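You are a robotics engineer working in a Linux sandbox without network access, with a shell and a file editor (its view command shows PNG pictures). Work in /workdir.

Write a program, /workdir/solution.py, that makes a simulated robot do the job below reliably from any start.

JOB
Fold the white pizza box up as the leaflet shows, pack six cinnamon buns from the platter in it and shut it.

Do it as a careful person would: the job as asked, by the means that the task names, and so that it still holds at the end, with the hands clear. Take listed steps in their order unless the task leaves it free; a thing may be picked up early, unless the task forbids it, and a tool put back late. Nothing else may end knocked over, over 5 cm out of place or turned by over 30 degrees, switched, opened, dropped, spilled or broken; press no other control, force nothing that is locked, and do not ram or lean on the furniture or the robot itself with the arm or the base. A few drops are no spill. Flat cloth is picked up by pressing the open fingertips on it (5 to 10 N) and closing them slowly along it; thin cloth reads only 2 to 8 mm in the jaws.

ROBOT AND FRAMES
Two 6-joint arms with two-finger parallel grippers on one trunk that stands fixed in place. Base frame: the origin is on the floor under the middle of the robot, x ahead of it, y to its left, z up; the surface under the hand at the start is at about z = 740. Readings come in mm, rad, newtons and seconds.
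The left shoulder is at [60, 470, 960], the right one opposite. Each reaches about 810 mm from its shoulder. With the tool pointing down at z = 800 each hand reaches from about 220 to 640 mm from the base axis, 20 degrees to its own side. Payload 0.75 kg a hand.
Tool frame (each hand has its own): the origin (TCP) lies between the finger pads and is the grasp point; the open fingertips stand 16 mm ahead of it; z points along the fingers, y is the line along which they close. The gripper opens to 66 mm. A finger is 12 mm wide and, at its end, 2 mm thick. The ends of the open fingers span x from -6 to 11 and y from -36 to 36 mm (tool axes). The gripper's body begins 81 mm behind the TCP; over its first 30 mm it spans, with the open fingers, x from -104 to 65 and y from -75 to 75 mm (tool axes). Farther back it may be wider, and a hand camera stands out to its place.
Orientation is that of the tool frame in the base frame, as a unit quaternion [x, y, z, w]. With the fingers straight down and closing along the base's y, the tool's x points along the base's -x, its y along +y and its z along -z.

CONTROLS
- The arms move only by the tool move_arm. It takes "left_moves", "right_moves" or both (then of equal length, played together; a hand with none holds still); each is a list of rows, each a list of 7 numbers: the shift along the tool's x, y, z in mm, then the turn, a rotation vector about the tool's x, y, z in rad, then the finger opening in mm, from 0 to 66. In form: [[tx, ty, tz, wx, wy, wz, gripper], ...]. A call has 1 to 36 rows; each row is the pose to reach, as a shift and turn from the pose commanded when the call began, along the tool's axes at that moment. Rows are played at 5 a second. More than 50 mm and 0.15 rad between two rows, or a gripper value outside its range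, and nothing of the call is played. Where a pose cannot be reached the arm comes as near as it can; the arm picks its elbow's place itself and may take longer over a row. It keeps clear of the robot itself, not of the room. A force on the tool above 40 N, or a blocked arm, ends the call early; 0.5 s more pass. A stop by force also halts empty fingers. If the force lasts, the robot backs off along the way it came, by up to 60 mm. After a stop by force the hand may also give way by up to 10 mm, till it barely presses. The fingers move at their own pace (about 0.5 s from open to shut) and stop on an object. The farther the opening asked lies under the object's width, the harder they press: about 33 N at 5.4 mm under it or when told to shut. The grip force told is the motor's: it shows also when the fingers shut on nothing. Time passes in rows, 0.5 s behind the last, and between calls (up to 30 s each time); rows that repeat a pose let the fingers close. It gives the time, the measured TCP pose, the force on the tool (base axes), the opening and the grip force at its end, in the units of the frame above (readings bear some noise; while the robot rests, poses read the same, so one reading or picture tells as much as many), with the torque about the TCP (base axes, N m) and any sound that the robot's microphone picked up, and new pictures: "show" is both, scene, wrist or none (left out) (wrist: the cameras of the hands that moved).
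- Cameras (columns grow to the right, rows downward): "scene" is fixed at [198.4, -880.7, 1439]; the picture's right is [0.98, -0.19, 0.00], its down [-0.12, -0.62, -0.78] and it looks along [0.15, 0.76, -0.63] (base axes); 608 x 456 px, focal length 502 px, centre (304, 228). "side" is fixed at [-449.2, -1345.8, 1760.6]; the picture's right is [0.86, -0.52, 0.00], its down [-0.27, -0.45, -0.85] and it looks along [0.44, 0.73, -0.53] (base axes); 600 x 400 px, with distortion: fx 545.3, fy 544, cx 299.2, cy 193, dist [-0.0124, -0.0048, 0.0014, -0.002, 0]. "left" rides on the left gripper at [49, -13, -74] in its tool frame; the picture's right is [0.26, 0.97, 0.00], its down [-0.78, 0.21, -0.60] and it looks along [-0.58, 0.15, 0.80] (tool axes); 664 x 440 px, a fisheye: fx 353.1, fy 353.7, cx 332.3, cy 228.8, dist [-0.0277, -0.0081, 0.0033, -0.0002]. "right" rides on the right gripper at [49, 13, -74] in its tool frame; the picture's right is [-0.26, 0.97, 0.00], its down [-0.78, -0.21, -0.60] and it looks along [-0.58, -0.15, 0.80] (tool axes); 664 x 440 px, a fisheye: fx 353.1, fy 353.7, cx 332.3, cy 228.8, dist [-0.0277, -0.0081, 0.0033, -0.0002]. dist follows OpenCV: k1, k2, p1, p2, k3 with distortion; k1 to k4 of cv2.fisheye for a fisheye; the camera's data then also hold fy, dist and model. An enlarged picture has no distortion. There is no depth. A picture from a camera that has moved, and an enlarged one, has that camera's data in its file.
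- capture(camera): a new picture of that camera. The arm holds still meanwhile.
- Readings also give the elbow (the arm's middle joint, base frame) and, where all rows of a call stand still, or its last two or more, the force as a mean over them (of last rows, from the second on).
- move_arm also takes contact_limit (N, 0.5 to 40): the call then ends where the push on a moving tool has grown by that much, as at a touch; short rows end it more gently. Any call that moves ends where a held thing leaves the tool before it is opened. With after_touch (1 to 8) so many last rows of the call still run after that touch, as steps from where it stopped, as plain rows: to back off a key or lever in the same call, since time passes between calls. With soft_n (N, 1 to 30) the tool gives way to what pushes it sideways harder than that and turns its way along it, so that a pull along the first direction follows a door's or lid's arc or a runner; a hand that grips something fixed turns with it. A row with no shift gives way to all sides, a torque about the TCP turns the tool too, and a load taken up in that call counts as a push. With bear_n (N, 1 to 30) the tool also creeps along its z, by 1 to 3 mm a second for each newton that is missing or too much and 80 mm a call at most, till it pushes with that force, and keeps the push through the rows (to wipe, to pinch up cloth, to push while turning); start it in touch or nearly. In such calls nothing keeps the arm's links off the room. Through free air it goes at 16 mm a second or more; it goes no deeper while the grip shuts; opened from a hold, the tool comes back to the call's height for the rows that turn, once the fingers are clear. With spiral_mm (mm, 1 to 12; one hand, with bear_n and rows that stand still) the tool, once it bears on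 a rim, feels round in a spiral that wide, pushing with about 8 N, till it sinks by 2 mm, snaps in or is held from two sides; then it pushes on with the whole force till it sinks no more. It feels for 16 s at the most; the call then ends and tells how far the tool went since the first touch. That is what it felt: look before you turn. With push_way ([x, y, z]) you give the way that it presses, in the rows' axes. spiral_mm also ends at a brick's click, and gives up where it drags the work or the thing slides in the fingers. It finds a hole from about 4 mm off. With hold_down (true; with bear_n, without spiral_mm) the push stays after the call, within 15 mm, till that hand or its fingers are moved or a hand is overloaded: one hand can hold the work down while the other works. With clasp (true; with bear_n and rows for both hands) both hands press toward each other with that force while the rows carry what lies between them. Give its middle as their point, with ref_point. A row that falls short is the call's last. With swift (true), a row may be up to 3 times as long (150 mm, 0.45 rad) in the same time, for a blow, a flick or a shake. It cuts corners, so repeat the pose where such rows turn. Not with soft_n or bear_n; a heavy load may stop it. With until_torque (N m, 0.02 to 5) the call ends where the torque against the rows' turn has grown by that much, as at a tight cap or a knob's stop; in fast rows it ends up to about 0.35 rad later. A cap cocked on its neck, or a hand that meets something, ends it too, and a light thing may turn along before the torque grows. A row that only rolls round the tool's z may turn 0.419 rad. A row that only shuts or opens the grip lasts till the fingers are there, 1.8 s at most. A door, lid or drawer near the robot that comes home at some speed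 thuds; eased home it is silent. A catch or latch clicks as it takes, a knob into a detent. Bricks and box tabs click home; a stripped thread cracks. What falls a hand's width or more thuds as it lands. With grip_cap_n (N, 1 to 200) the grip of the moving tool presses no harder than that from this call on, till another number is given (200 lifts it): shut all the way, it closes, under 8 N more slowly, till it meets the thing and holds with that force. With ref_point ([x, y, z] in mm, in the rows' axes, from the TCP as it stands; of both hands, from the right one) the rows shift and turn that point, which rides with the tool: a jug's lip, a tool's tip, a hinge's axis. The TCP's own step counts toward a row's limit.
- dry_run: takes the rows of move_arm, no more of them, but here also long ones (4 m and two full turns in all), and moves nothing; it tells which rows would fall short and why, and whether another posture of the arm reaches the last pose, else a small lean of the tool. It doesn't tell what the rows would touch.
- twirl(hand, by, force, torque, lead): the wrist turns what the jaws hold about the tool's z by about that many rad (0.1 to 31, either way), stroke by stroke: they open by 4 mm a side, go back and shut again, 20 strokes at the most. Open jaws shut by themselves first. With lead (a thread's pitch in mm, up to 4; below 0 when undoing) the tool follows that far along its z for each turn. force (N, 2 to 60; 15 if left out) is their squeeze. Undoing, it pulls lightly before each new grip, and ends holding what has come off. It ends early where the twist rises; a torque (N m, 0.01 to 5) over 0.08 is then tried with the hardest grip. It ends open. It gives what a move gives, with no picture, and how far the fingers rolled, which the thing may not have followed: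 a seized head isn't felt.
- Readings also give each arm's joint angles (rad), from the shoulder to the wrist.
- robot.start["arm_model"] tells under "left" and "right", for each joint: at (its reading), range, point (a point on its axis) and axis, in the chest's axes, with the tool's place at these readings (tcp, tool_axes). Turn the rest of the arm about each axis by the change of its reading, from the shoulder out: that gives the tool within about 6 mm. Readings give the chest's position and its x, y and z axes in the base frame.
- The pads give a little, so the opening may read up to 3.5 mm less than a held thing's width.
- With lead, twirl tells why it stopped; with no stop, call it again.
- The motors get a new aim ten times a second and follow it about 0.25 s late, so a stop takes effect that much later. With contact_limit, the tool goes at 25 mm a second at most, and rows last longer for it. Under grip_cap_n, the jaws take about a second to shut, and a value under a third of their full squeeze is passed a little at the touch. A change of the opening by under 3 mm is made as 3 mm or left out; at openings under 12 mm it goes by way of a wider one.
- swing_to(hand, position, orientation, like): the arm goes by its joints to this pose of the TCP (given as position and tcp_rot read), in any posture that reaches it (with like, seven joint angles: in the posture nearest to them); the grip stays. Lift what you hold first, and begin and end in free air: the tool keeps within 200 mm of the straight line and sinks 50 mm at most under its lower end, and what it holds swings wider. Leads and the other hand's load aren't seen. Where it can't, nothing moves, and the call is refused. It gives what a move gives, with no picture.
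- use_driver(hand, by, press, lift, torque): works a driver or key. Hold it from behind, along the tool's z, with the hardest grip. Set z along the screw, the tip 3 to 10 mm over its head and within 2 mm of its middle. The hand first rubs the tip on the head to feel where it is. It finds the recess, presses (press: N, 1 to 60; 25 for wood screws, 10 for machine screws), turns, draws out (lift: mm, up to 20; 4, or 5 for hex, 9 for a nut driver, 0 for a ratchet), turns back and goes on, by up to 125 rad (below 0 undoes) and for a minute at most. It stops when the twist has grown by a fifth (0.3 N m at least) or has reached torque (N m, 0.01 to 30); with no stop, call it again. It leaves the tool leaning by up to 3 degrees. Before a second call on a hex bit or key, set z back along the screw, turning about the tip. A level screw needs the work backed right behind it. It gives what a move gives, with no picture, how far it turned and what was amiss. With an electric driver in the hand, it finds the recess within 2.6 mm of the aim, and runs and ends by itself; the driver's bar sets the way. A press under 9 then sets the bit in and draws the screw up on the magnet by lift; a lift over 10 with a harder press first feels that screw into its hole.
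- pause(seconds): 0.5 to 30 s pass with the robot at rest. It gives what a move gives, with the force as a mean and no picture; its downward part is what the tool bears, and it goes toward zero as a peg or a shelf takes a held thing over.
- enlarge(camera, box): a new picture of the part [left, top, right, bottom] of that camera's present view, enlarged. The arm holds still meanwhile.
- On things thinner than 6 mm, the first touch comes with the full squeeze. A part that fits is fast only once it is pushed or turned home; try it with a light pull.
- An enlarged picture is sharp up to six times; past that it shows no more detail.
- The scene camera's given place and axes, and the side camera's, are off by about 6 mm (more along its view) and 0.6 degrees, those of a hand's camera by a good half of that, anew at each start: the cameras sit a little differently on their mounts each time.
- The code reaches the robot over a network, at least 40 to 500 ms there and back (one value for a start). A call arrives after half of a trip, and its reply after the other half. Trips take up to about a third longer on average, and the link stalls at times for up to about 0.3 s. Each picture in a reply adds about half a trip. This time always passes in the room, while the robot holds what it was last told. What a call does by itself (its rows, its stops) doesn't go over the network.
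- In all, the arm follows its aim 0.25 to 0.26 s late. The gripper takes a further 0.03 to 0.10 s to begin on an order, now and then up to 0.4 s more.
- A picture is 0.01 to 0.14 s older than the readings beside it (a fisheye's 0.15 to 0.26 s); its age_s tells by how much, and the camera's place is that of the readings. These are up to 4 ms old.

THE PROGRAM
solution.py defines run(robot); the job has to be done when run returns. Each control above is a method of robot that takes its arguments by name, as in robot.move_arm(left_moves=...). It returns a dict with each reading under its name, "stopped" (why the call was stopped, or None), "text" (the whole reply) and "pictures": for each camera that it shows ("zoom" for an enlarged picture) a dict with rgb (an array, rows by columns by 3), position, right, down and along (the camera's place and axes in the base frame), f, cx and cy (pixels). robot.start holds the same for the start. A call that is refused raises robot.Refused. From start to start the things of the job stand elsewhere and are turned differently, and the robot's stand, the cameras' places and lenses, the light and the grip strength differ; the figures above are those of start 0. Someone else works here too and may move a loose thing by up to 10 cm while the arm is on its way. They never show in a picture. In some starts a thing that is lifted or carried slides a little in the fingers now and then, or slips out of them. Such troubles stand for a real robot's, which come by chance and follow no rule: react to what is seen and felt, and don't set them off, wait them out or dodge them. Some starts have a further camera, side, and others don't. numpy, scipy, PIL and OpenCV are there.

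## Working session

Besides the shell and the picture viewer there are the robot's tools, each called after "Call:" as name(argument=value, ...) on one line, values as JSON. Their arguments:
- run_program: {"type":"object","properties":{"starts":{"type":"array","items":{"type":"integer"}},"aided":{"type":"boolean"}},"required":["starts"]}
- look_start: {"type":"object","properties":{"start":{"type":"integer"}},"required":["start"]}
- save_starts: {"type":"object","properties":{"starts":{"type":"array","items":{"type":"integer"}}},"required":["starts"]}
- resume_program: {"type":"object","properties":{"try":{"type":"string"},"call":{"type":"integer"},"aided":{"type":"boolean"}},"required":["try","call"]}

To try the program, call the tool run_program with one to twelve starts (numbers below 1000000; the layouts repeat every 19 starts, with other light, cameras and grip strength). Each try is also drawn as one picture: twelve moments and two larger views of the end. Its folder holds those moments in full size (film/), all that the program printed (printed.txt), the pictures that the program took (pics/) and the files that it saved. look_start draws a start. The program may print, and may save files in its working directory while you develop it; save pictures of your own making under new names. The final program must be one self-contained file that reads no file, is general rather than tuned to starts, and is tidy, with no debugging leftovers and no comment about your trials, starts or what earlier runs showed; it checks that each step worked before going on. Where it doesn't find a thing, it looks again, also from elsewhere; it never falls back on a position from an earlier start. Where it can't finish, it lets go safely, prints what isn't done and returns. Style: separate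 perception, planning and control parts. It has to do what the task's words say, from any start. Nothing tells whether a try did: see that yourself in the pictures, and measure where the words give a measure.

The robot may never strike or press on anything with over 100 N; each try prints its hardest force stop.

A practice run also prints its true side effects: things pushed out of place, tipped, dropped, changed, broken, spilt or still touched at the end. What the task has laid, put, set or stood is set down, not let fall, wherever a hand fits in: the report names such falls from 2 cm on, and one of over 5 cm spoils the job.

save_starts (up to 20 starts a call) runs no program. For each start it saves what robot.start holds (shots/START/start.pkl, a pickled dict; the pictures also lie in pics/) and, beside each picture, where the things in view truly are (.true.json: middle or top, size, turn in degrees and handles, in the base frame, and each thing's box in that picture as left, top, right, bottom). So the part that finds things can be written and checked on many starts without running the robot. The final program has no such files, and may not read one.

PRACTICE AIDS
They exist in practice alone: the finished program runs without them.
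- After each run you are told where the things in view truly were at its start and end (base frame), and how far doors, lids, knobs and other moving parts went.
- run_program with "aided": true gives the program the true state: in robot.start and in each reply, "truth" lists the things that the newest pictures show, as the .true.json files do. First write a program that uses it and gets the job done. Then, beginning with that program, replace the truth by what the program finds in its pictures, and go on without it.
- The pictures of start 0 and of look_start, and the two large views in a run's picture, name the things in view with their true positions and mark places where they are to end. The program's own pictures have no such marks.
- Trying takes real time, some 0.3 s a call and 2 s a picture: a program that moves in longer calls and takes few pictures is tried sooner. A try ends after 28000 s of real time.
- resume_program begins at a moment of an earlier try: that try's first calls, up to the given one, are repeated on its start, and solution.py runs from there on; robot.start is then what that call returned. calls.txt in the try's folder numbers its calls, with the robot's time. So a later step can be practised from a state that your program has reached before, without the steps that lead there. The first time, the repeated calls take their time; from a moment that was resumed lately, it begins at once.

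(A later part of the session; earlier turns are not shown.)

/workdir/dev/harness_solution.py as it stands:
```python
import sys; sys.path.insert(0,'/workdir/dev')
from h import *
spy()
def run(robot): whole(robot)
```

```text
truly, at the end (base frame, mm): white pizza box middle [320.0, -109.0, 741.0], turned -172.0 degrees; cinnamon bun middle [383.0, -143.0, 755.0], turned -91.0 degrees; white pizza box inside top [321.0, -111.0, 743.0], turned -172.0 degrees; cinnamon bun middle [265.0, -154.0, 755.0], turned 88.0 degrees; cinnamon bun middle [319.0, -148.0, 755.0], turned -141.0 degrees; cinnamon bun middle [370.0, -70.0, 755.0], turned 7.0 degrees; cinnamon bun middle [258.0, -84.0, 755.0], turned -120.0 degrees; cinnamon bun middle [308.0, -81.0, 755.0], turned 80.0 degrees; platter middle [346.0, 95.0, 745.0], turned -85.0 degrees; white pizza box wall top middle [309.0, -26.0, 795.0], turned to 85.7 degrees (shut 90.0, open 0.0); white pizza box left front ear middle [381.0, -17.0, 768.0], turned to 89.6 degrees (shut 90.0, open 0.0); white pizza box front wall middle [309.0, -23.0, 768.0], turned to 89.5 degrees (shut 90.0, open 0.0); white pizza box inner wall middle [310.0, -30.0, 769.0], turned to 93.5 degrees (shut 90.0, open 0.0); white pizza box right front ear middle [237.0, -36.0, 768.0], turned to 89.6 degrees (shut 90.0, open 0.0); white pizza box lid flap middle [328.0, -167.0, 949.0], turned to 53.8 degrees (shut 90.0, open 0.0); white pizza box lid middle [333.0, -207.0, 862.0], turned to 53.5 degrees (shut 90.0, open 0.0)
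truly, parts that move: white pizza box front wall turns from 90 (shut) to 0 (open) degrees: -0 at the start, -0.1 to 91.3 on the way, 89.5 at the end; white pizza box right front ear turns from 90 (shut) to 0 (open) degrees: -0 at the start, -6.9 to 98.9 on the way, 89.6 at the end; white pizza box right side turns from 90 (shut) to 0 (open) degrees: 0 at the start, 0 to 138.3 on the way, 89.1 at the end; white pizza box wall top turns from 90 (shut) to 0 (open) degrees: -0 at the start, -0.6 to 85.7 on the way, 85.7 at the end; white pizza box inner wall turns from 90 (shut) to 0 (open) degrees: -0 at the start, -0 to 152.4 on the way, 93.5 at the end; white pizza box back wall turns from 90 (shut) to 0 (open) degrees: -0 at the start, -0.1 to 90.5 on the way, 48.9 at the end; white pizza box right back ear turns from 90 (shut) to 0 (open) degrees: 0 at the start, -6.9 to 90 on the way, 87 at the end; white pizza box left side turns from 90 (shut) to 0 (open) degrees: 0 at the start, 0 to 143.7 on the way, 89.1 at the end
Done: find the blank
Done: clear the blank
Done: fold the sides up
Done: turn the front ears in
Done: crease the inner wall
Done: crease the front wall
Done: lock the front wall
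Done: turn the back ears in
Done: fold the lid's wings
Done: fold the lid's flap
Done: raise the back wall
Done: pack the buns
Not done: shut the lid; the lid would not stay shut

start 82: the program ran to its end; ended at 1835 s after 1006 calls; force stops 2, the hardest at 41 N; side effects: none; picture: runs/093_start82/film.png
truly, at the start (base frame, mm): white pizza box middle [343.0, -222.0, 741.0], turned -175.0 degrees; cinnamon bun middle [255.0, 184.0, 762.0], turned 93.0 degrees; white pizza box inside top [343.0, -223.0, 743.0], turned -175.0 degrees; cinnamon bun middle [339.0, 189.0, 762.0], turned -133.0 degrees; cinnamon bun middle [424.0, 193.0, 762.0], turned 1.0 degrees; cinnamon bun middle [259.0, 101.0, 762.0], turned 160.0 degrees; cinnamon bun middle [429.0, 109.0, 762.0], turned 68.0 degrees; cinnamon bun middle [344.0, 105.0, 762.0], turned -66.0 degrees; platter middle [342.0, 147.0, 745.0], turned -87.0 degrees; white pizza box inner wall middle [328.0, -50.0, 741.0], turned to -0.0 degrees (shut 90.0, open 0.0); white pizza box wall top middle [330.0, -79.0, 741.0], turned to -0.0 degrees (shut 90.0, open 0.0); white pizza box front wall middle [333.0, -109.0, 741.0], turned to -0.0 degrees (shut 90.0, open 0.0); white pizza box right front ear middle [206.0, -121.0, 741.0], turned to -0.0 degrees (shut 90.0, open 0.0); white pizza box left front ear middle [461.0, -98.0, 741.0], turned to -0.0 degrees (shut 90.0, open 0.0); white pizza box right side middle [216.0, -233.0, 741.0], turned to 0.0 degrees (shut 90.0, open 0.0); white pizza box left side middle [471.0, -210.0, 741.0], turned to 0.0 degrees (shut 90.0, open 0.0)
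truly, at the end (base frame, mm): white pizza box middle [325.0, -73.0, 741.0], turned -164.0 degrees; cinnamon bun middle [389.0, -95.0, 755.0], turned -168.0 degrees; white pizza box inside top [325.0, -75.0, 743.0], turned -164.0 degrees; cinnamon bun middle [279.0, -126.0, 755.0], turned -147.0 degrees; cinnamon bun middle [337.0, -111.0, 755.0], turned -93.0 degrees; cinnamon bun middle [374.0, -33.0, 755.0], turned 39.0 degrees; cinnamon bun middle [316.0, -48.0, 755.0], turned 82.0 degrees; platter middle [342.0, 147.0, 745.0], turned -87.0 degrees; white pizza box wall top middle [302.0, 7.0, 795.0], turned to 84.1 degrees (shut 90.0, open 0.0); white pizza box left front ear middle [372.0, 27.0, 768.0], turned to 89.6 degrees (shut 90.0, open 0.0); white pizza box front wall middle [301.0, 11.0, 768.0], turned to 89.5 degrees (shut 90.0, open 0.0); white pizza box inner wall middle [303.0, 4.0, 769.0], turned to 95.1 degrees (shut 90.0, open 0.0); white pizza box lid flap middle [305.0, -1.0, 772.0], turned to 87.3 degrees (shut 90.0, open 0.0); white pizza box lid middle [327.0, -80.0, 794.0], turned to 92.4 degrees (shut 90.0, open 0.0); white pizza box left lid wing middle [419.0, -50.0, 774.0], turned to 91.7 degrees (shut 90.0, open 0.0); white pizza box left side middle [423.0, -45.0, 768.0], turned to 89.3 degrees (shut 90.0, open 0.0)
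truly, parts that move: white pizza box inner wall turns from 90 (shut) to 0 (open) degrees: -0 at the start, -0 to 152.9 on the way, 95.1 at the end; white pizza box wall top turns from 90 (shut) to 0 (open) degrees: -0 at the start, -0.5 to 85.6 on the way, 84.1 at the end; white pizza box front wall turns from 90 (shut) to 0 (open) degrees: -0 at the start, -0.1 to 91.2 on the way, 89.5 at the end; white pizza box right front ear turns from 90 (shut) to 0 (open) degrees: -0 at the start, -11.1 to 95.4 on the way, 89.6 at the end; white pizza box left front ear turns from 90 (shut) to 0 (open) degrees: -0 at the start, -19.7 to 97.2 on the way, 89.6 at the end; white pizza box right side turns from 90 (shut) to 0 (open) degrees: 0 at the start, 0 to 139.5 on the way, 89 at the end; white pizza box left side turns from 90 (shut) to 0 (open) degrees: 0 at the start, 0 to 142.9 on the way, 89.3 at the end; white pizza box back wall turns from 90 (shut) to 0 (open) degrees: -0 at the start, -0.2 to 90.5 on the way, 87.6 at the end
Done: find the blank
Done: clear the blank
Done: fold the sides up
Done: turn the front ears in
Done: crease the inner wall
Done: crease the front wall
Done: lock the front wall
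Done: turn the back ears in
Done: fold the lid's wings
Done: fold the lid's flap
Done: raise the back wall
Done: pack the buns
Done: shut the lid

start 83: the program ran to its end; ended at 1838 s after 1053 calls; force stops 3, the hardest at 44 N; side effects: none; picture: runs/093_start83/film.png
truly, at the start (base frame, mm): white pizza box middle [452.0, -199.0, 741.0], turned -175.0 degrees; cinnamon bun middle [405.0, 58.0, 762.0], turned -69.0 degrees; white pizza box inside top [452.0, -201.0, 743.0], turned -175.0 degrees; cinnamon bun middle [320.0, 142.0, 762.0], turned 90.0 degrees; cinnamon bun middle [490.0, 142.0, 762.0], turned -2.0 degrees; cinnamon bun middle [320.0, 58.0, 762.0], turned 157.0 degrees; cinnamon bun middle [435.0, -109.0, 755.0], turned -32.0 degrees; cinnamon bun middle [405.0, 142.0, 762.0], turned -136.0 degrees; platter middle [405.0, 100.0, 745.0], turned -90.0 degrees; white pizza box inner wall middle [437.0, -27.0, 741.0], turned to -0.0 degrees (shut 90.0, open 0.0); white pizza box right front ear middle [315.0, -98.0, 741.0], turned to 0.0 degrees (shut 90.0, open 0.0); white pizza box right side middle [324.0, -210.0, 741.0], turned to 0.0 degrees (shut 90.0, open 0.0); white pizza box wall top middle [440.0, -56.0, 741.0], turned to 0.0 degrees (shut 90.0, open 0.0); white pizza box front wall middle [442.0, -86.0, 741.0], turned to 0.0 degrees (shut 90.0, open 0.0); white pizza box right back ear middle [334.0, -322.0, 741.0], turned to 0.0 degrees (shut 90.0, open 0.0); white pizza box back wall middle [462.0, -312.0, 741.0], turned to -0.0 degrees (shut 90.0, open 0.0)
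truly, at the end (base frame, mm): white pizza box middle [313.0, -86.0, 741.0], turned -175.0 degrees; cinnamon bun middle [308.0, -60.0, 755.0], turned -62.0 degrees; white pizza box inside top [313.0, -88.0, 743.0], turned -175.0 degrees; cinnamon bun middle [372.0, -122.0, 755.0], turned 135.0 degrees; cinnamon bun middle [258.0, -128.0, 755.0], turned -177.0 degrees; cinnamon bun middle [319.0, -125.0, 755.0], turned -155.0 degrees; cinnamon bun middle [368.0, -55.0, 755.0], turned -60.0 degrees; cinnamon bun middle [252.0, -70.0, 755.0], turned -80.0 degrees; platter middle [405.0, 100.0, 745.0], turned -90.0 degrees; white pizza box wall top middle [305.0, -3.0, 795.0], turned to 82.6 degrees (shut 90.0, open 0.0); white pizza box left front ear middle [378.0, 4.0, 768.0], turned to 89.6 degrees (shut 90.0, open 0.0); white pizza box front wall middle [305.0, 0.0, 768.0], turned to 89.5 degrees (shut 90.0, open 0.0); white pizza box inner wall middle [306.0, -7.0, 769.0], turned to 96.6 degrees (shut 90.0, open 0.0); white pizza box lid flap middle [306.0, -11.0, 773.0], turned to 87.5 degrees (shut 90.0, open 0.0); white pizza box right front ear middle [233.0, -10.0, 768.0], turned to 89.6 degrees (shut 90.0, open 0.0); white pizza box lid middle [314.0, -93.0, 795.0], turned to 92.2 degrees (shut 90.0, open 0.0)
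truly, parts that move: white pizza box inner wall turns from 90 (shut) to 0 (open) degrees: -0 at the start, -0 to 148.2 on the way, 96.6 at the end; white pizza box right front ear turns from 90 (shut) to 0 (open) degrees: 0 at the start, -14.8 to 101 on the way, 89.6 at the end; white pizza box right side turns from 90 (shut) to 0 (open) degrees: 0 at the start, 0 to 141.1 on the way, 88.9 at the end; white pizza box wall top turns from 90 (shut) to 0 (open) degrees: 0 at the start, -0.4 to 83.9 on the way, 82.6 at the end; white pizza box front wall turns from 90 (shut) to 0 (open) degrees: 0 at the start, -1.7 to 92.6 on the way, 89.5 at the end; white pizza box right back ear turns from 90 (shut) to 0 (open) degrees: 0 at the start, -15 to 90 on the way, 89.4 at the end; white pizza box back wall turns from 90 (shut) to 0 (open) degrees: -0 at the start, -0.2 to 90.5 on the way, 87.6 at the end; white pizza box left side turns from 90 (shut) to 0 (open) degrees: 0 at the start, 0 to 138.9 on the way, 88.9 at the end
Done: find the blank
Done: clear the blank
Done: fold the sides up
Done: turn the front ears in
Done: crease the inner wall
Done: crease the front wall
Done: lock the front wall
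Done: turn the back ears in
Done: fold the lid's wings
Done: fold the lid's flap
Done: raise the back wall
Done: pack the buns
Done: shut the lid

start 84: the program ran to its end; ended at 1729 s after 1058 calls; force stops 1, the hardest at 40 N; side effects: none; picture: runs/093_start84/film.png
truly, at the start (base frame, mm): white pizza box middle [447.0, -191.0, 741.0], turned 173.0 degrees; cinnamon bun middle [484.0, 141.0, 762.0], turned -148.0 degrees; white pizza box inside top [447.0, -193.0, 743.0], turned 173.0 degrees; cinnamon bun middle [551.0, 41.0, 762.0], turned 53.0 degrees; cinnamon bun middle [384.0, 76.0, 762.0], turned 145.0 degrees; cinnamon bun middle [401.0, 158.0, 762.0], turned 78.0 degrees; cinnamon bun middle [467.0, 59.0, 762.0], turned -81.0 degrees; cinnamon bun middle [568.0, 124.0, 762.0], turned -14.0 degrees; platter middle [476.0, 100.0, 745.0], turned -102.0 degrees; white pizza box right side middle [320.0, -175.0, 741.0], turned to 0.0 degrees (shut 90.0, open 0.0); white pizza box right front ear middle [334.0, -63.0, 741.0], turned to -0.0 degrees (shut 90.0, open 0.0); white pizza box right back ear middle [306.0, -287.0, 741.0], turned to 0.0 degrees (shut 90.0, open 0.0); white pizza box front wall middle [461.0, -79.0, 741.0], turned to -0.0 degrees (shut 90.0, open 0.0); white pizza box inner wall middle [469.0, -20.0, 741.0], turned to -0.0 degrees (shut 90.0, open 0.0); white pizza box back wall middle [433.0, -304.0, 741.0], turned to -0.0 degrees (shut 90.0, open 0.0); white pizza box wall top middle [465.0, -49.0, 741.0], turned to -0.0 degrees (shut 90.0, open 0.0)
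truly, at the end (base frame, mm): white pizza box middle [314.0, -87.0, 741.0], turned -175.0 degrees; white pizza box inside top [314.0, -89.0, 743.0], turned -175.0 degrees; cinnamon bun middle [260.0, -130.0, 755.0], turned 108.0 degrees; cinnamon bun middle [320.0, -127.0, 755.0], turned -144.0 degrees; cinnamon bun middle [373.0, -58.0, 755.0], turned -75.0 degrees; cinnamon bun middle [254.0, -72.0, 755.0], turned -94.0 degrees; cinnamon bun middle [316.0, -69.0, 755.0], turned 55.0 degrees; white pizza box wall top middle [306.0, -4.0, 795.0], turned to 84.1 degrees (shut 90.0, open 0.0); white pizza box left front ear middle [378.0, 3.0, 768.0], turned to 89.6 degrees (shut 90.0, open 0.0); platter middle [476.0, 100.0, 745.0], turned -102.0 degrees; white pizza box front wall middle [306.0, -1.0, 768.0], turned to 89.5 degrees (shut 90.0, open 0.0); white pizza box inner wall middle [307.0, -8.0, 769.0], turned to 95.1 degrees (shut 90.0, open 0.0); white pizza box lid flap middle [307.0, -12.0, 773.0], turned to 87.4 degrees (shut 90.0, open 0.0); white pizza box right front ear middle [234.0, -11.0, 768.0], turned to 89.6 degrees (shut 90.0, open 0.0); white pizza box lid middle [315.0, -94.0, 795.0], turned to 92.3 degrees (shut 90.0, open 0.0); white pizza box left lid wing middle [412.0, -82.0, 774.0], turned to 88.4 degrees (shut 90.0, open 0.0)
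truly, parts that move: white pizza box right side turns from 90 (shut) to 0 (open) degrees: 0 at the start, 0 to 141 on the way, 89.1 at the end; white pizza box right front ear turns from 90 (shut) to 0 (open) degrees: -0 at the start, -13 to 96 on the way, 89.6 at the end; white pizza box right back ear turns from 90 (shut) to 0 (open) degrees: 0 at the start, -13 to 90 on the way, 89.5 at the end; white pizza box front wall turns from 90 (shut) to 0 (open) degrees: -0 at the start, -0.1 to 91.4 on the way, 89.5 at the end; white pizza box inner wall turns from 90 (shut) to 0 (open) degrees: -0 at the start, -0 to 153.5 on the way, 95.1 at the end; white pizza box back wall turns from 90 (shut) to 0 (open) degrees: -0 at the start, -0.2 to 90.5 on the way, 87.6 at the end; white pizza box wall top turns from 90 (shut) to 0 (open) degrees: -0 at the start, -0.8 to 85.4 on the way, 84.1 at the end; white pizza box left side turns from 90 (shut) to 0 (open) degrees: 0 at the start, 0 to 143.9 on the way, 89.1 at the end
Done: find the blank
Done: clear the blank
Done: fold the sides up
Done: turn the front ears in
Done: crease the inner wall
Done: crease the front wall
Done: lock the front wall
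Done: turn the back ears in
Done: fold the lid's wings
Done: fold the lid's flap
Done: raise the back wall
Done: pack the buns
Done: shut the lid

start 85: the program ran to its end; ended at 1915 s after 976 calls; force stops 3, the hardest at 55 N; side effects: none; picture: runs/093_start85/film.png
truly, at the start (base frame, mm): white pizza box middle [333.0, -170.0, 741.0], turned -171.0 degrees; cinnamon bun middle [251.0, 106.0, 762.0], turned 157.0 degrees; white pizza box inside top [333.0, -172.0, 743.0], turned -171.0 degrees; cinnamon bun middle [336.0, 106.0, 762.0], turned -69.0 degrees; cinnamon bun middle [337.0, 190.0, 762.0], turned -136.0 degrees; cinnamon bun middle [252.0, 190.0, 762.0], turned 90.0 degrees; cinnamon bun middle [422.0, 189.0, 762.0], turned -2.0 degrees; cinnamon bun middle [324.0, -75.0, 755.0], turned 133.0 degrees; platter middle [336.0, 148.0, 745.0], turned -90.0 degrees; white pizza box inner wall middle [306.0, 0.0, 741.0], turned to -0.0 degrees (shut 90.0, open 0.0); white pizza box front wall middle [315.0, -58.0, 741.0], turned to -0.0 degrees (shut 90.0, open 0.0); white pizza box wall top middle [310.0, -29.0, 741.0], turned to 0.0 degrees (shut 90.0, open 0.0); white pizza box right side middle [207.0, -190.0, 741.0], turned to 0.0 degrees (shut 90.0, open 0.0); white pizza box left side middle [460.0, -150.0, 741.0], turned to 0.0 degrees (shut 90.0, open 0.0); white pizza box back wall middle [351.0, -282.0, 741.0], turned to -0.0 degrees (shut 90.0, open 0.0); white pizza box left front ear middle [442.0, -39.0, 741.0], turned to 0.0 degrees (shut 90.0, open 0.0)
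truly, at the end (base frame, mm): white pizza box middle [319.0, -85.0, 741.0], turned -171.0 degrees; cinnamon bun middle [309.0, -60.0, 755.0], turned 159.0 degrees; white pizza box inside top [319.0, -86.0, 743.0], turned -171.0 degrees; cinnamon bun middle [380.0, -113.0, 755.0], turned -177.0 degrees; cinnamon bun middle [268.0, -129.0, 755.0], turned -160.0 degrees; cinnamon bun middle [322.0, -123.0, 755.0], turned -102.0 degrees; cinnamon bun middle [368.0, -48.0, 755.0], turned 26.0 degrees; cinnamon bun middle [256.0, -67.0, 755.0], turned -98.0 degrees; platter middle [336.0, 148.0, 745.0], turned -90.0 degrees; white pizza box wall top middle [306.0, -2.0, 795.0], turned to 84.3 degrees (shut 90.0, open 0.0); white pizza box left front ear middle [378.0, 9.0, 768.0], turned to 89.6 degrees (shut 90.0, open 0.0); white pizza box front wall middle [306.0, 1.0, 768.0], turned to 89.5 degrees (shut 90.0, open 0.0); white pizza box inner wall middle [307.0, -6.0, 769.0], turned to 94.9 degrees (shut 90.0, open 0.0); white pizza box lid flap middle [307.0, -9.0, 772.0], turned to 89.8 degrees (shut 90.0, open 0.0); white pizza box right front ear middle [235.0, -14.0, 768.0], turned to 89.6 degrees (shut 90.0, open 0.0); white pizza box lid middle [320.0, -90.0, 794.0], turned to 90.4 degrees (shut 90.0, open 0.0)
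truly, parts that move: white pizza box inner wall turns from 90 (shut) to 0 (open) degrees: -0 at the start, -0 to 152.7 on the way, 94.9 at the end; white pizza box front wall turns from 90 (shut) to 0 (open) degrees: -0 at the start, -0.1 to 93.1 on the way, 89.5 at the end; white pizza box wall top turns from 90 (shut) to 0 (open) degrees: 0 at the start, -0.4 to 85.4 on the way, 84.3 at the end; white pizza box right side turns from 90 (shut) to 0 (open) degrees: 0 at the start, 0 to 138.9 on the way, 89 at the end; white pizza box left side turns from 90 (shut) to 0 (open) degrees: 0 at the start, 0 to 141.3 on the way, 89.1 at the end; white pizza box back wall turns from 90 (shut) to 0 (open) degrees: -0 at the start, -0.1 to 90.5 on the way, 89.9 at the end; white pizza box left front ear turns from 90 (shut) to 0 (open) degrees: 0 at the start, -13.2 to 102.2 on the way, 89.6 at the end; white pizza box right front ear turns from 90 (shut) to 0 (open) degrees: 0 at the start, -7.5 to 101.8 on the way, 89.6 at the end
Done: find the blank
Done: clear the blank
Done: fold the sides up
Done: turn the front ears in
Done: crease the inner wall
Done: crease the front wall
Done: lock the front wall
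Done: turn the back ears in
Done: fold the lid's wings
Done: fold the lid's flap
Done: raise the back wall
Done: pack the buns
Done: shut the lid

start 86: the program ran to its end; ended at 1694 s after 1026 calls; force stops 1, the hardest at 40 N; side effects: none; picture: runs/093_start86/film.png
truly, at the start (base frame, mm): white pizza box middle [454.0, -242.0, 741.0], turned -172.0 degrees; cinnamon bun middle [320.0, 58.0, 762.0], turned 157.0 degrees; white pizza box inside top [454.0, -244.0, 743.0], turned -172.0 degrees; cinnamon bun middle [320.0, 142.0, 762.0], turned 90.0 degrees; cinnamon bun middle [490.0, 142.0, 762.0], turned -2.0 degrees; cinnamon bun middle [405.0, 142.0, 762.0], turned -136.0 degrees; cinnamon bun middle [490.0, 58.0, 762.0], turned 65.0 degrees; cinnamon bun middle [405.0, 58.0, 762.0], turned -69.0 degrees; platter middle [405.0, 100.0, 745.0], turned -90.0 degrees; white pizza box right side middle [327.0, -260.0, 741.0], turned to 0.0 degrees (shut 90.0, open 0.0); white pizza box right front ear middle [311.0, -148.0, 741.0], turned to -0.0 degrees (shut 90.0, open 0.0); white pizza box front wall middle [438.0, -130.0, 741.0], turned to -0.0 degrees (shut 90.0, open 0.0); white pizza box wall top middle [433.0, -100.0, 741.0], turned to -0.0 degrees (shut 90.0, open 0.0); white pizza box inner wall middle [429.0, -71.0, 741.0], turned to -0.0 degrees (shut 90.0, open 0.0); white pizza box right back ear middle [343.0, -371.0, 741.0], turned to 0.0 degrees (shut 90.0, open 0.0); white pizza box back wall middle [470.0, -354.0, 741.0], turned to -0.0 degrees (shut 90.0, open 0.0)
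truly, at the end (base frame, mm): white pizza box middle [323.0, -73.0, 741.0], turned -180.0 degrees; cinnamon bun middle [384.0, -113.0, 755.0], turned 136.0 degrees; white pizza box inside top [323.0, -75.0, 743.0], turned -180.0 degrees; cinnamon bun middle [261.0, -111.0, 755.0], turned -178.0 degrees; cinnamon bun middle [377.0, -47.0, 755.0], turned -63.0 degrees; cinnamon bun middle [262.0, -44.0, 755.0], turned -83.0 degrees; cinnamon bun middle [323.0, -49.0, 755.0], turned 58.0 degrees; white pizza box wall top middle [322.0, 10.0, 795.0], turned to 81.3 degrees (shut 90.0, open 0.0); platter middle [405.0, 100.0, 745.0], turned -90.0 degrees; white pizza box front wall middle [322.0, 13.0, 768.0], turned to 89.5 degrees (shut 90.0, open 0.0); white pizza box inner wall middle [322.0, 6.0, 769.0], turned to 97.8 degrees (shut 90.0, open 0.0); white pizza box lid flap middle [322.0, 2.0, 773.0], turned to 87.4 degrees (shut 90.0, open 0.0); white pizza box left front ear middle [395.0, 10.0, 768.0], turned to 89.6 degrees (shut 90.0, open 0.0); white pizza box right front ear middle [250.0, 10.0, 768.0], turned to 89.6 degrees (shut 90.0, open 0.0); white pizza box lid middle [323.0, -81.0, 795.0], turned to 92.3 degrees (shut 90.0, open 0.0); white pizza box left lid wing middle [419.0, -77.0, 774.0], turned to 91.8 degrees (shut 90.0, open 0.0)
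truly, parts that move: white pizza box right side turns from 90 (shut) to 0 (open) degrees: 0 at the start, 0 to 138.2 on the way, 88.8 at the end; white pizza box right front ear turns from 90 (shut) to 0 (open) degrees: -0 at the start, -6.4 to 97.2 on the way, 89.6 at the end; white pizza box front wall turns from 90 (shut) to 0 (open) degrees: -0 at the start, -0.1 to 90.7 on the way, 89.5 at the end; white pizza box wall top turns from 90 (shut) to 0 (open) degrees: -0 at the start, -0.5 to 82.8 on the way, 81.3 at the end; white pizza box inner wall turns from 90 (shut) to 0 (open) degrees: -0 at the start, -0 to 154.7 on the way, 97.8 at the end; white pizza box right back ear turns from 90 (shut) to 0 (open) degrees: 0 at the start, -6.4 to 90 on the way, 89.4 at the end; white pizza box back wall turns from 90 (shut) to 0 (open) degrees: -0 at the start, -0.6 to 90.5 on the way, 87.6 at the end; white pizza box left front ear turns from 90 (shut) to 0 (open) degrees: -0 at the start, -15.7 to 96.3 on the way, 89.6 at the end
Done: find the blank
Done: clear the blank
Done: fold the sides up
Done: turn the front ears in
Done: crease the inner wall
Done: crease the front wall
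Done: lock the front wall
Done: turn the back ears in
Done: fold the lid's wings
Done: fold the lid's flap
Done: raise the back wall
Done: pack the buns
Done: shut the lid

start 87: the program ran to its end; ended at 1587 s after 987 calls; force stops 2, the hardest at 41 N; side effects: none; picture: runs/093_start87/film.png
truly, at the start (base frame, mm): white pizza box middle [358.0, -183.0, 741.0], turned -164.0 degrees; cinnamon bun middle [266.0, 183.0, 762.0], turned 91.0 degrees; white pizza box inside top [358.0, -185.0, 743.0], turned -164.0 degrees; cinnamon bun middle [351.0, 184.0, 762.0], turned -135.0 degrees; cinnamon bun middle [438.0, 102.0, 762.0], turned 66.0 degrees; cinnamon bun middle [353.0, 100.0, 762.0], turned -68.0 degrees; cinnamon bun middle [268.0, 99.0, 762.0], turned 158.0 degrees; cinnamon bun middle [436.0, 186.0, 762.0], turned -1.0 degrees; platter middle [352.0, 142.0, 745.0], turned -89.0 degrees; white pizza box front wall middle [327.0, -74.0, 741.0], turned to -0.0 degrees (shut 90.0, open 0.0); white pizza box wall top middle [319.0, -46.0, 741.0], turned to -0.0 degrees (shut 90.0, open 0.0); white pizza box inner wall middle [311.0, -17.0, 741.0], turned to -0.0 degrees (shut 90.0, open 0.0); white pizza box left front ear middle [451.0, -41.0, 741.0], turned to -0.0 degrees (shut 90.0, open 0.0); white pizza box right front ear middle [204.0, -109.0, 741.0], turned to -0.0 degrees (shut 90.0, open 0.0); white pizza box left side middle [481.0, -149.0, 741.0], turned to 0.0 degrees (shut 90.0, open 0.0); white pizza box right side middle [234.0, -218.0, 741.0], turned to 0.0 degrees (shut 90.0, open 0.0)
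truly, at the end (base frame, mm): white pizza box middle [319.0, -81.0, 741.0], turned -171.0 degrees; cinnamon bun middle [383.0, -115.0, 755.0], turned 154.0 degrees; white pizza box inside top [320.0, -83.0, 743.0], turned -171.0 degrees; cinnamon bun middle [268.0, -129.0, 755.0], turned -157.0 degrees; cinnamon bun middle [327.0, -123.0, 755.0], turned -146.0 degrees; cinnamon bun middle [370.0, -48.0, 755.0], turned -22.0 degrees; cinnamon bun middle [259.0, -63.0, 755.0], turned -45.0 degrees; cinnamon bun middle [311.0, -61.0, 755.0], turned 72.0 degrees; platter middle [352.0, 142.0, 745.0], turned -89.0 degrees; white pizza box wall top middle [307.0, 1.0, 795.0], turned to 83.8 degrees (shut 90.0, open 0.0); white pizza box left front ear middle [379.0, 12.0, 768.0], turned to 89.6 degrees (shut 90.0, open 0.0); white pizza box front wall middle [307.0, 5.0, 768.0], turned to 89.5 degrees (shut 90.0, open 0.0); white pizza box inner wall middle [308.0, -3.0, 769.0], turned to 95.4 degrees (shut 90.0, open 0.0); white pizza box lid flap middle [308.0, -7.0, 772.0], turned to 88.2 degrees (shut 90.0, open 0.0); white pizza box right front ear middle [235.0, -10.0, 768.0], turned to 89.6 degrees (shut 90.0, open 0.0); white pizza box lid middle [320.0, -88.0, 794.0], turned to 91.7 degrees (shut 90.0, open 0.0)
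truly, parts that move: white pizza box front wall turns from 90 (shut) to 0 (open) degrees: -0 at the start, -0.1 to 93.8 on the way, 89.5 at the end; white pizza box wall top turns from 90 (shut) to 0 (open) degrees: -0 at the start, -0.8 to 85.3 on the way, 83.8 at the end; white pizza box inner wall turns from 90 (shut) to 0 (open) degrees: -0 at the start, -0 to 154.7 on the way, 95.4 at the end; white pizza box left front ear turns from 90 (shut) to 0 (open) degrees: -0 at the start, -16.4 to 119.1 on the way, 89.6 at the end; white pizza box right front ear turns from 90 (shut) to 0 (open) degrees: -0 at the start, -12.5 to 105.7 on the way, 89.6 at the end; white pizza box left side turns from 90 (shut) to 0 (open) degrees: 0 at the start, 0 to 141.5 on the way, 89 at the end; white pizza box right side turns from 90 (shut) to 0 (open) degrees: 0 at the start, 0 to 141 on the way, 89 at the end; white pizza box back wall turns from 90 (shut) to 0 (open) degrees: -0 at the start, -0.3 to 90.5 on the way, 88.4 at the end
Done: find the blank
Done: clear the blank
Done: fold the sides up
Done: turn the front ears in
Done: crease the inner wall
Done: crease the front wall
Done: lock the front wall
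Done: turn the back ears in
Done: fold the lid's wings
Done: fold the lid's flap
Done: raise the back wall
Done: pack the buns
Done: shut the lid
```

```bash
cd /workdir
cmp solution.py dev/final_093.py && echo same; cat /tmp/white.log; ls runs/093_start81 runs/093_start81/film; ls runs/093_start81/pics | tail -30; tail -150 runs/093_start81/calls.txt | cut -c1-220
```

```text
same
919
done
runs/093_start81:
calls.txt
film
film.png
pics
printed.txt
solution.py

runs/093_start81/film:
00_0s.png
01_59s.png
02_108s.png
03_173s.png
04_278s.png
05_428s.png
06_664s.png
07_819s.png
08_1015s.png
09_1252s.png
10_1542s.png
11_1874s.png
925_left.json
925_left.png
929_left.json
929_left.png
931_left.json
931_left.png
950_left.json
950_left.png
953_left.json
953_left.png
956_left.json
956_left.png
958_left.json
958_left.png
965_left.json
965_left.png
968_left.json
968_left.png
971_left.json
971_left.png
974_left.json
974_left.png
977_left.json
977_left.png
981_left.json
981_left.png
985_left.json
985_left.png
987_left.json
987_left.png
1015 1592.8 s move_arm
1016 1593.7 s move_arm
1017 1593.8 s capture
1018 1595.6 s move_arm
1019 1596.6 s move_arm
1020 1596.7 s capture
1021 1598.3 s move_arm
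1022 1599.2 s move_arm
1023 1600.2 s move_arm
1024 1601.2 s move_arm
1025 1602.2 s move_arm
1026 1603.2 s move_arm
1027 1604.6 s move_arm
1028 1606.4 s move_arm
1029 1608.0 s move_arm
1030 1609.9 s move_arm
1031 1611.1 s move_arm
1032 1612.1 s move_arm
1033 1613.1 s move_arm
1034 1614.1 s move_arm
1035 1615.5 s move_arm
1036 1616.5 s move_arm
1037 1618.0 s move_arm
1038 1619.0 s move_arm
1039 1620.6 s move_arm
1040 1620.7 s capture
1041 1622.7 s move_arm
1042 1625.3 s move_arm
1043 1625.4 s capture
1044 1627.8 s move_arm
1045 1630.0 s move_arm
1046 1630.1 s capture
1047 1635.4 s move_arm
1048 1636.8 s move_arm
1049 1637.8 s move_arm
1050 1640.8 s move_arm
1051 1642.1 s move_arm
1052 1643.5 s move_arm
1053 1649.9 s move_arm
1054 1650.9 s move_arm
1055 1652.2 s move_arm
1056 1653.2 s move_arm
1057 1654.4 s move_arm
1058 1656.2 s move_arm
1059 1657.8 s move_arm
1060 1658.8 s move_arm
1061 1659.8 s move_arm
1062 1661.8 s move_arm
1063 1663.2 s move_arm
1064 1664.6 s move_arm
1065 1666.0 s move_arm
1066 1667.6 s move_arm
1067 1669.4 s move_arm
1068 1670.6 s move_arm
1069 1671.8 s move_arm
1070 1673.0 s move_arm
1071 1674.1 s move_arm
1072 1675.3 s move_arm
1073 1676.5 s move_arm
1074 1678.1 s move_arm
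1075 1679.5 s move_arm
1076 1680.7 s move_arm
1077 1681.7 s move_arm
1078 1685.5 s move_arm
1079 1689.0 s move_arm
1080 1689.1 s capture
1081 1694.4 s move_arm
1082 1695.6 s move_arm
1083 1695.7 s capture
1084 1698.2 s move_arm
1085 1700.2 s move_arm
1086 1700.3 s capture
1087 1706.9 s move_arm
1088 1708.1 s move_arm
1089 1709.1 s move_arm
1090 1710.3 s move_arm
1091 1711.5 s move_arm
1092 1712.7 s move_arm
1093 1713.8 s move_arm
1094 1715.4 s move_arm
1095 1716.4 s move_arm
1096 1717.6 s move_arm
1097 1718.6 s move_arm
1098 1722.2 s move_arm
1099 1725.8 s move_arm
1100 1725.8 s capture
1101 1729.4 s move_arm
1102 1731.0 s move_arm
1103 1734.5 s move_arm
1104 1734.6 s capture
1105 1739.2 s move_arm
1106 1740.6 s move_arm
1107 1740.7 s capture
1108 1748.1 s move_arm
1109 1749.9 s move_arm
1110 1750.0 s capture
1111 1765.3 s move_arm
1112 1766.9 s move_arm
1113 1767.0 s capture
1114 1770.9 s move_arm
1115 1772.0 s move_arm
1116 1772.1 s capture
1117 1778.8 s move_arm
1118 1780.2 s move_arm
1119 1781.2 s move_arm
1120 1783.6 s move_arm
1121 1785.0 s move_arm
1122 1786.3 s move_arm
1123 1788.9 s move_arm
1124 1789.7 s move_arm
1125 1791.4 s move_arm
1126 1792.8 s move_arm
1127 1793.8 s move_arm
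1128 1797.6 s move_arm
1129 1801.2 s move_arm
1130 1801.2 s capture
1131 1805.2 s move_arm
1132 1807.0 s move_arm
1133 1810.6 s move_arm
1134 1810.7 s capture
1135 1814.1 s move_arm
1136 1815.6 s move_arm
1137 1815.7 s capture
1138 1822.3 s move_arm
1139 1824.7 s move_arm
1140 1824.8 s capture
1141 1831.4 s move_arm
1142 1832.8 s move_arm
1143 1833.8 s move_arm
1144 1836.3 s move_arm
1145 1837.7 s move_arm
1146 1839.3 s move_arm
1147 1841.7 s move_arm
1148 1842.5 s move_arm
1149 1844.0 s move_arm
1150 1845.4 s move_arm
1151 1846.4 s move_arm
1152 1850.4 s move_arm
1153 1854.0 s move_arm
1154 1854.1 s capture
1155 1857.8 s move_arm
1156 1859.4 s move_arm
1157 1863.0 s move_arm
1158 1863.1 s capture
1159 1866.4 s move_arm
1160 1867.3 s move_arm
1161 1869.7 s move_arm
1162 1870.5 s move_arm
1163 1871.5 s move_arm
1164 1873.7 s move_arm
```

View /workdir/runs/093_start81/film.png

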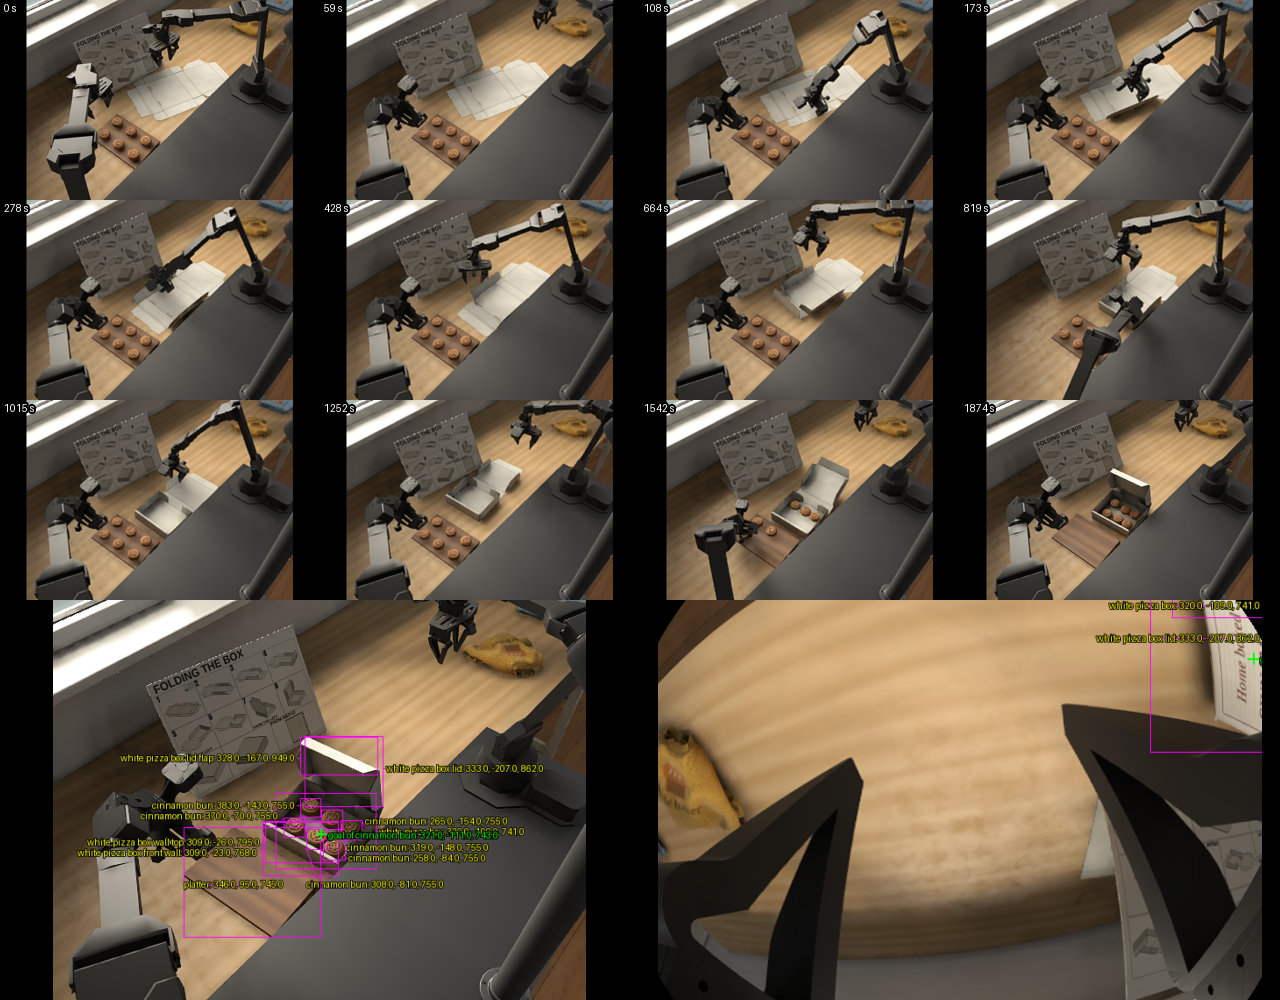

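```bash
cd /workdir; python3 - <<'E'
from PIL import Image,ImageDraw
import glob,re
fs=sorted([f for f in glob.glob('runs/093_start81/pics/*.png') if int(re.search(r'pics/(\d+)',f)[1])>=1040],key=lambda f:int(re.search(r'pics/(\d+)',f)[1]))
print([f[22:] for f in fs])
W,H=498,330; n=len(fs); M=Image.new('RGB',(W*4,H*((n+3)//4)))
for i,f in enumerate(fs):
    im=Image.open(f).convert('RGB').resize((W,H)); ImageDraw.Draw(im).text((4,4),f[22:],fill=(255,255,0)); M.paste(im,(W*(i%4),H*(i//4)))
M.save('/tmp/m.png')
E
sed -n 140,200p dev/h.py; cat dev/t_shut.py | head -40
```

```text
['1052_left.png', '1055_left.png', '1058_left.png', '1060_left.png', '1073_left.png', '1076_left.png', '1080_left.png', '1083_left.png', '1103_left.png', '1107_left.png', '1110_right.png', '1144_left.png', '1147_left.png', '1150_right.png', '1165_left.png', '1169_left.png', '1172_left.png', '1175_left.png', '1178_left.png', '1181_right.png', '1195_left.png', '1200_left.png', '1203_left.png', '1206_right.png', '1220_left.png', '1224_left.png']
    wrap(final,'raise_lid',lambda r,arm,*a:st(arm,'  raised'))
    wrap(final,'calibrate',lambda r,arms,*a:log('cal',show(r[0]),r[1],*[np.degrees(A.offsets) for A in arms]))

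NAMES='survey clear sides ears roll fw lock bears wings flap lid pack shut'.split()
def whole(robot,stop=None,pre={}):
    def one(J,k):
        if NAMES[k] in pre: pre[NAMES[k]](J)
        J.persist(J.steps()[k][1])
    stages(robot,Job,[(n,lambda J,k=k:one(J,k)) for k,n in enumerate(NAMES)]+[('end',Job.retire)],stop)
import pickle,glob,numpy as np,sys
sys.path.insert(0,'/workdir/dev')
from final import *
for f in sorted(glob.glob('runs/08[4-9]_*/look*.pkl')):
    if int(f[-8:-4])<900: continue
    pics,box,a,T=pickle.load(open(f,'rb'))
    if not a or a[0]!=['lid']: continue
    P=[Picture(*p) for p in pics]; r=track_box(P,box,*a)
    if r is None: print(f[5:],'LOST',round(T.angles['lid'])); continue
    b,frame=r; p=P[0]
    L=lambda v,h:np.median(p.sample(p.rgb[...,1],p.pixels(carry(frame,[(u,v,h) for u in range(-60,61,10)]))))
    mid=max(L(55,57),L(45,57))
    print(f[5:16],round(T.angles['lid']+T.angles['back wall']),lid_is_down(p,b,frame),end='; '); continue
    print(f[5:],'true %.0f fit %.0f'%(T.angles['lid']+T.angles['back wall'],b.angles['lid']+b.angles['back wall']),'wall %.2f'%(L(88,30)/mid),'rim',' '.join('%.2f'%(L(v,57)/mid) for v in (82,76,73,70,67)))
```

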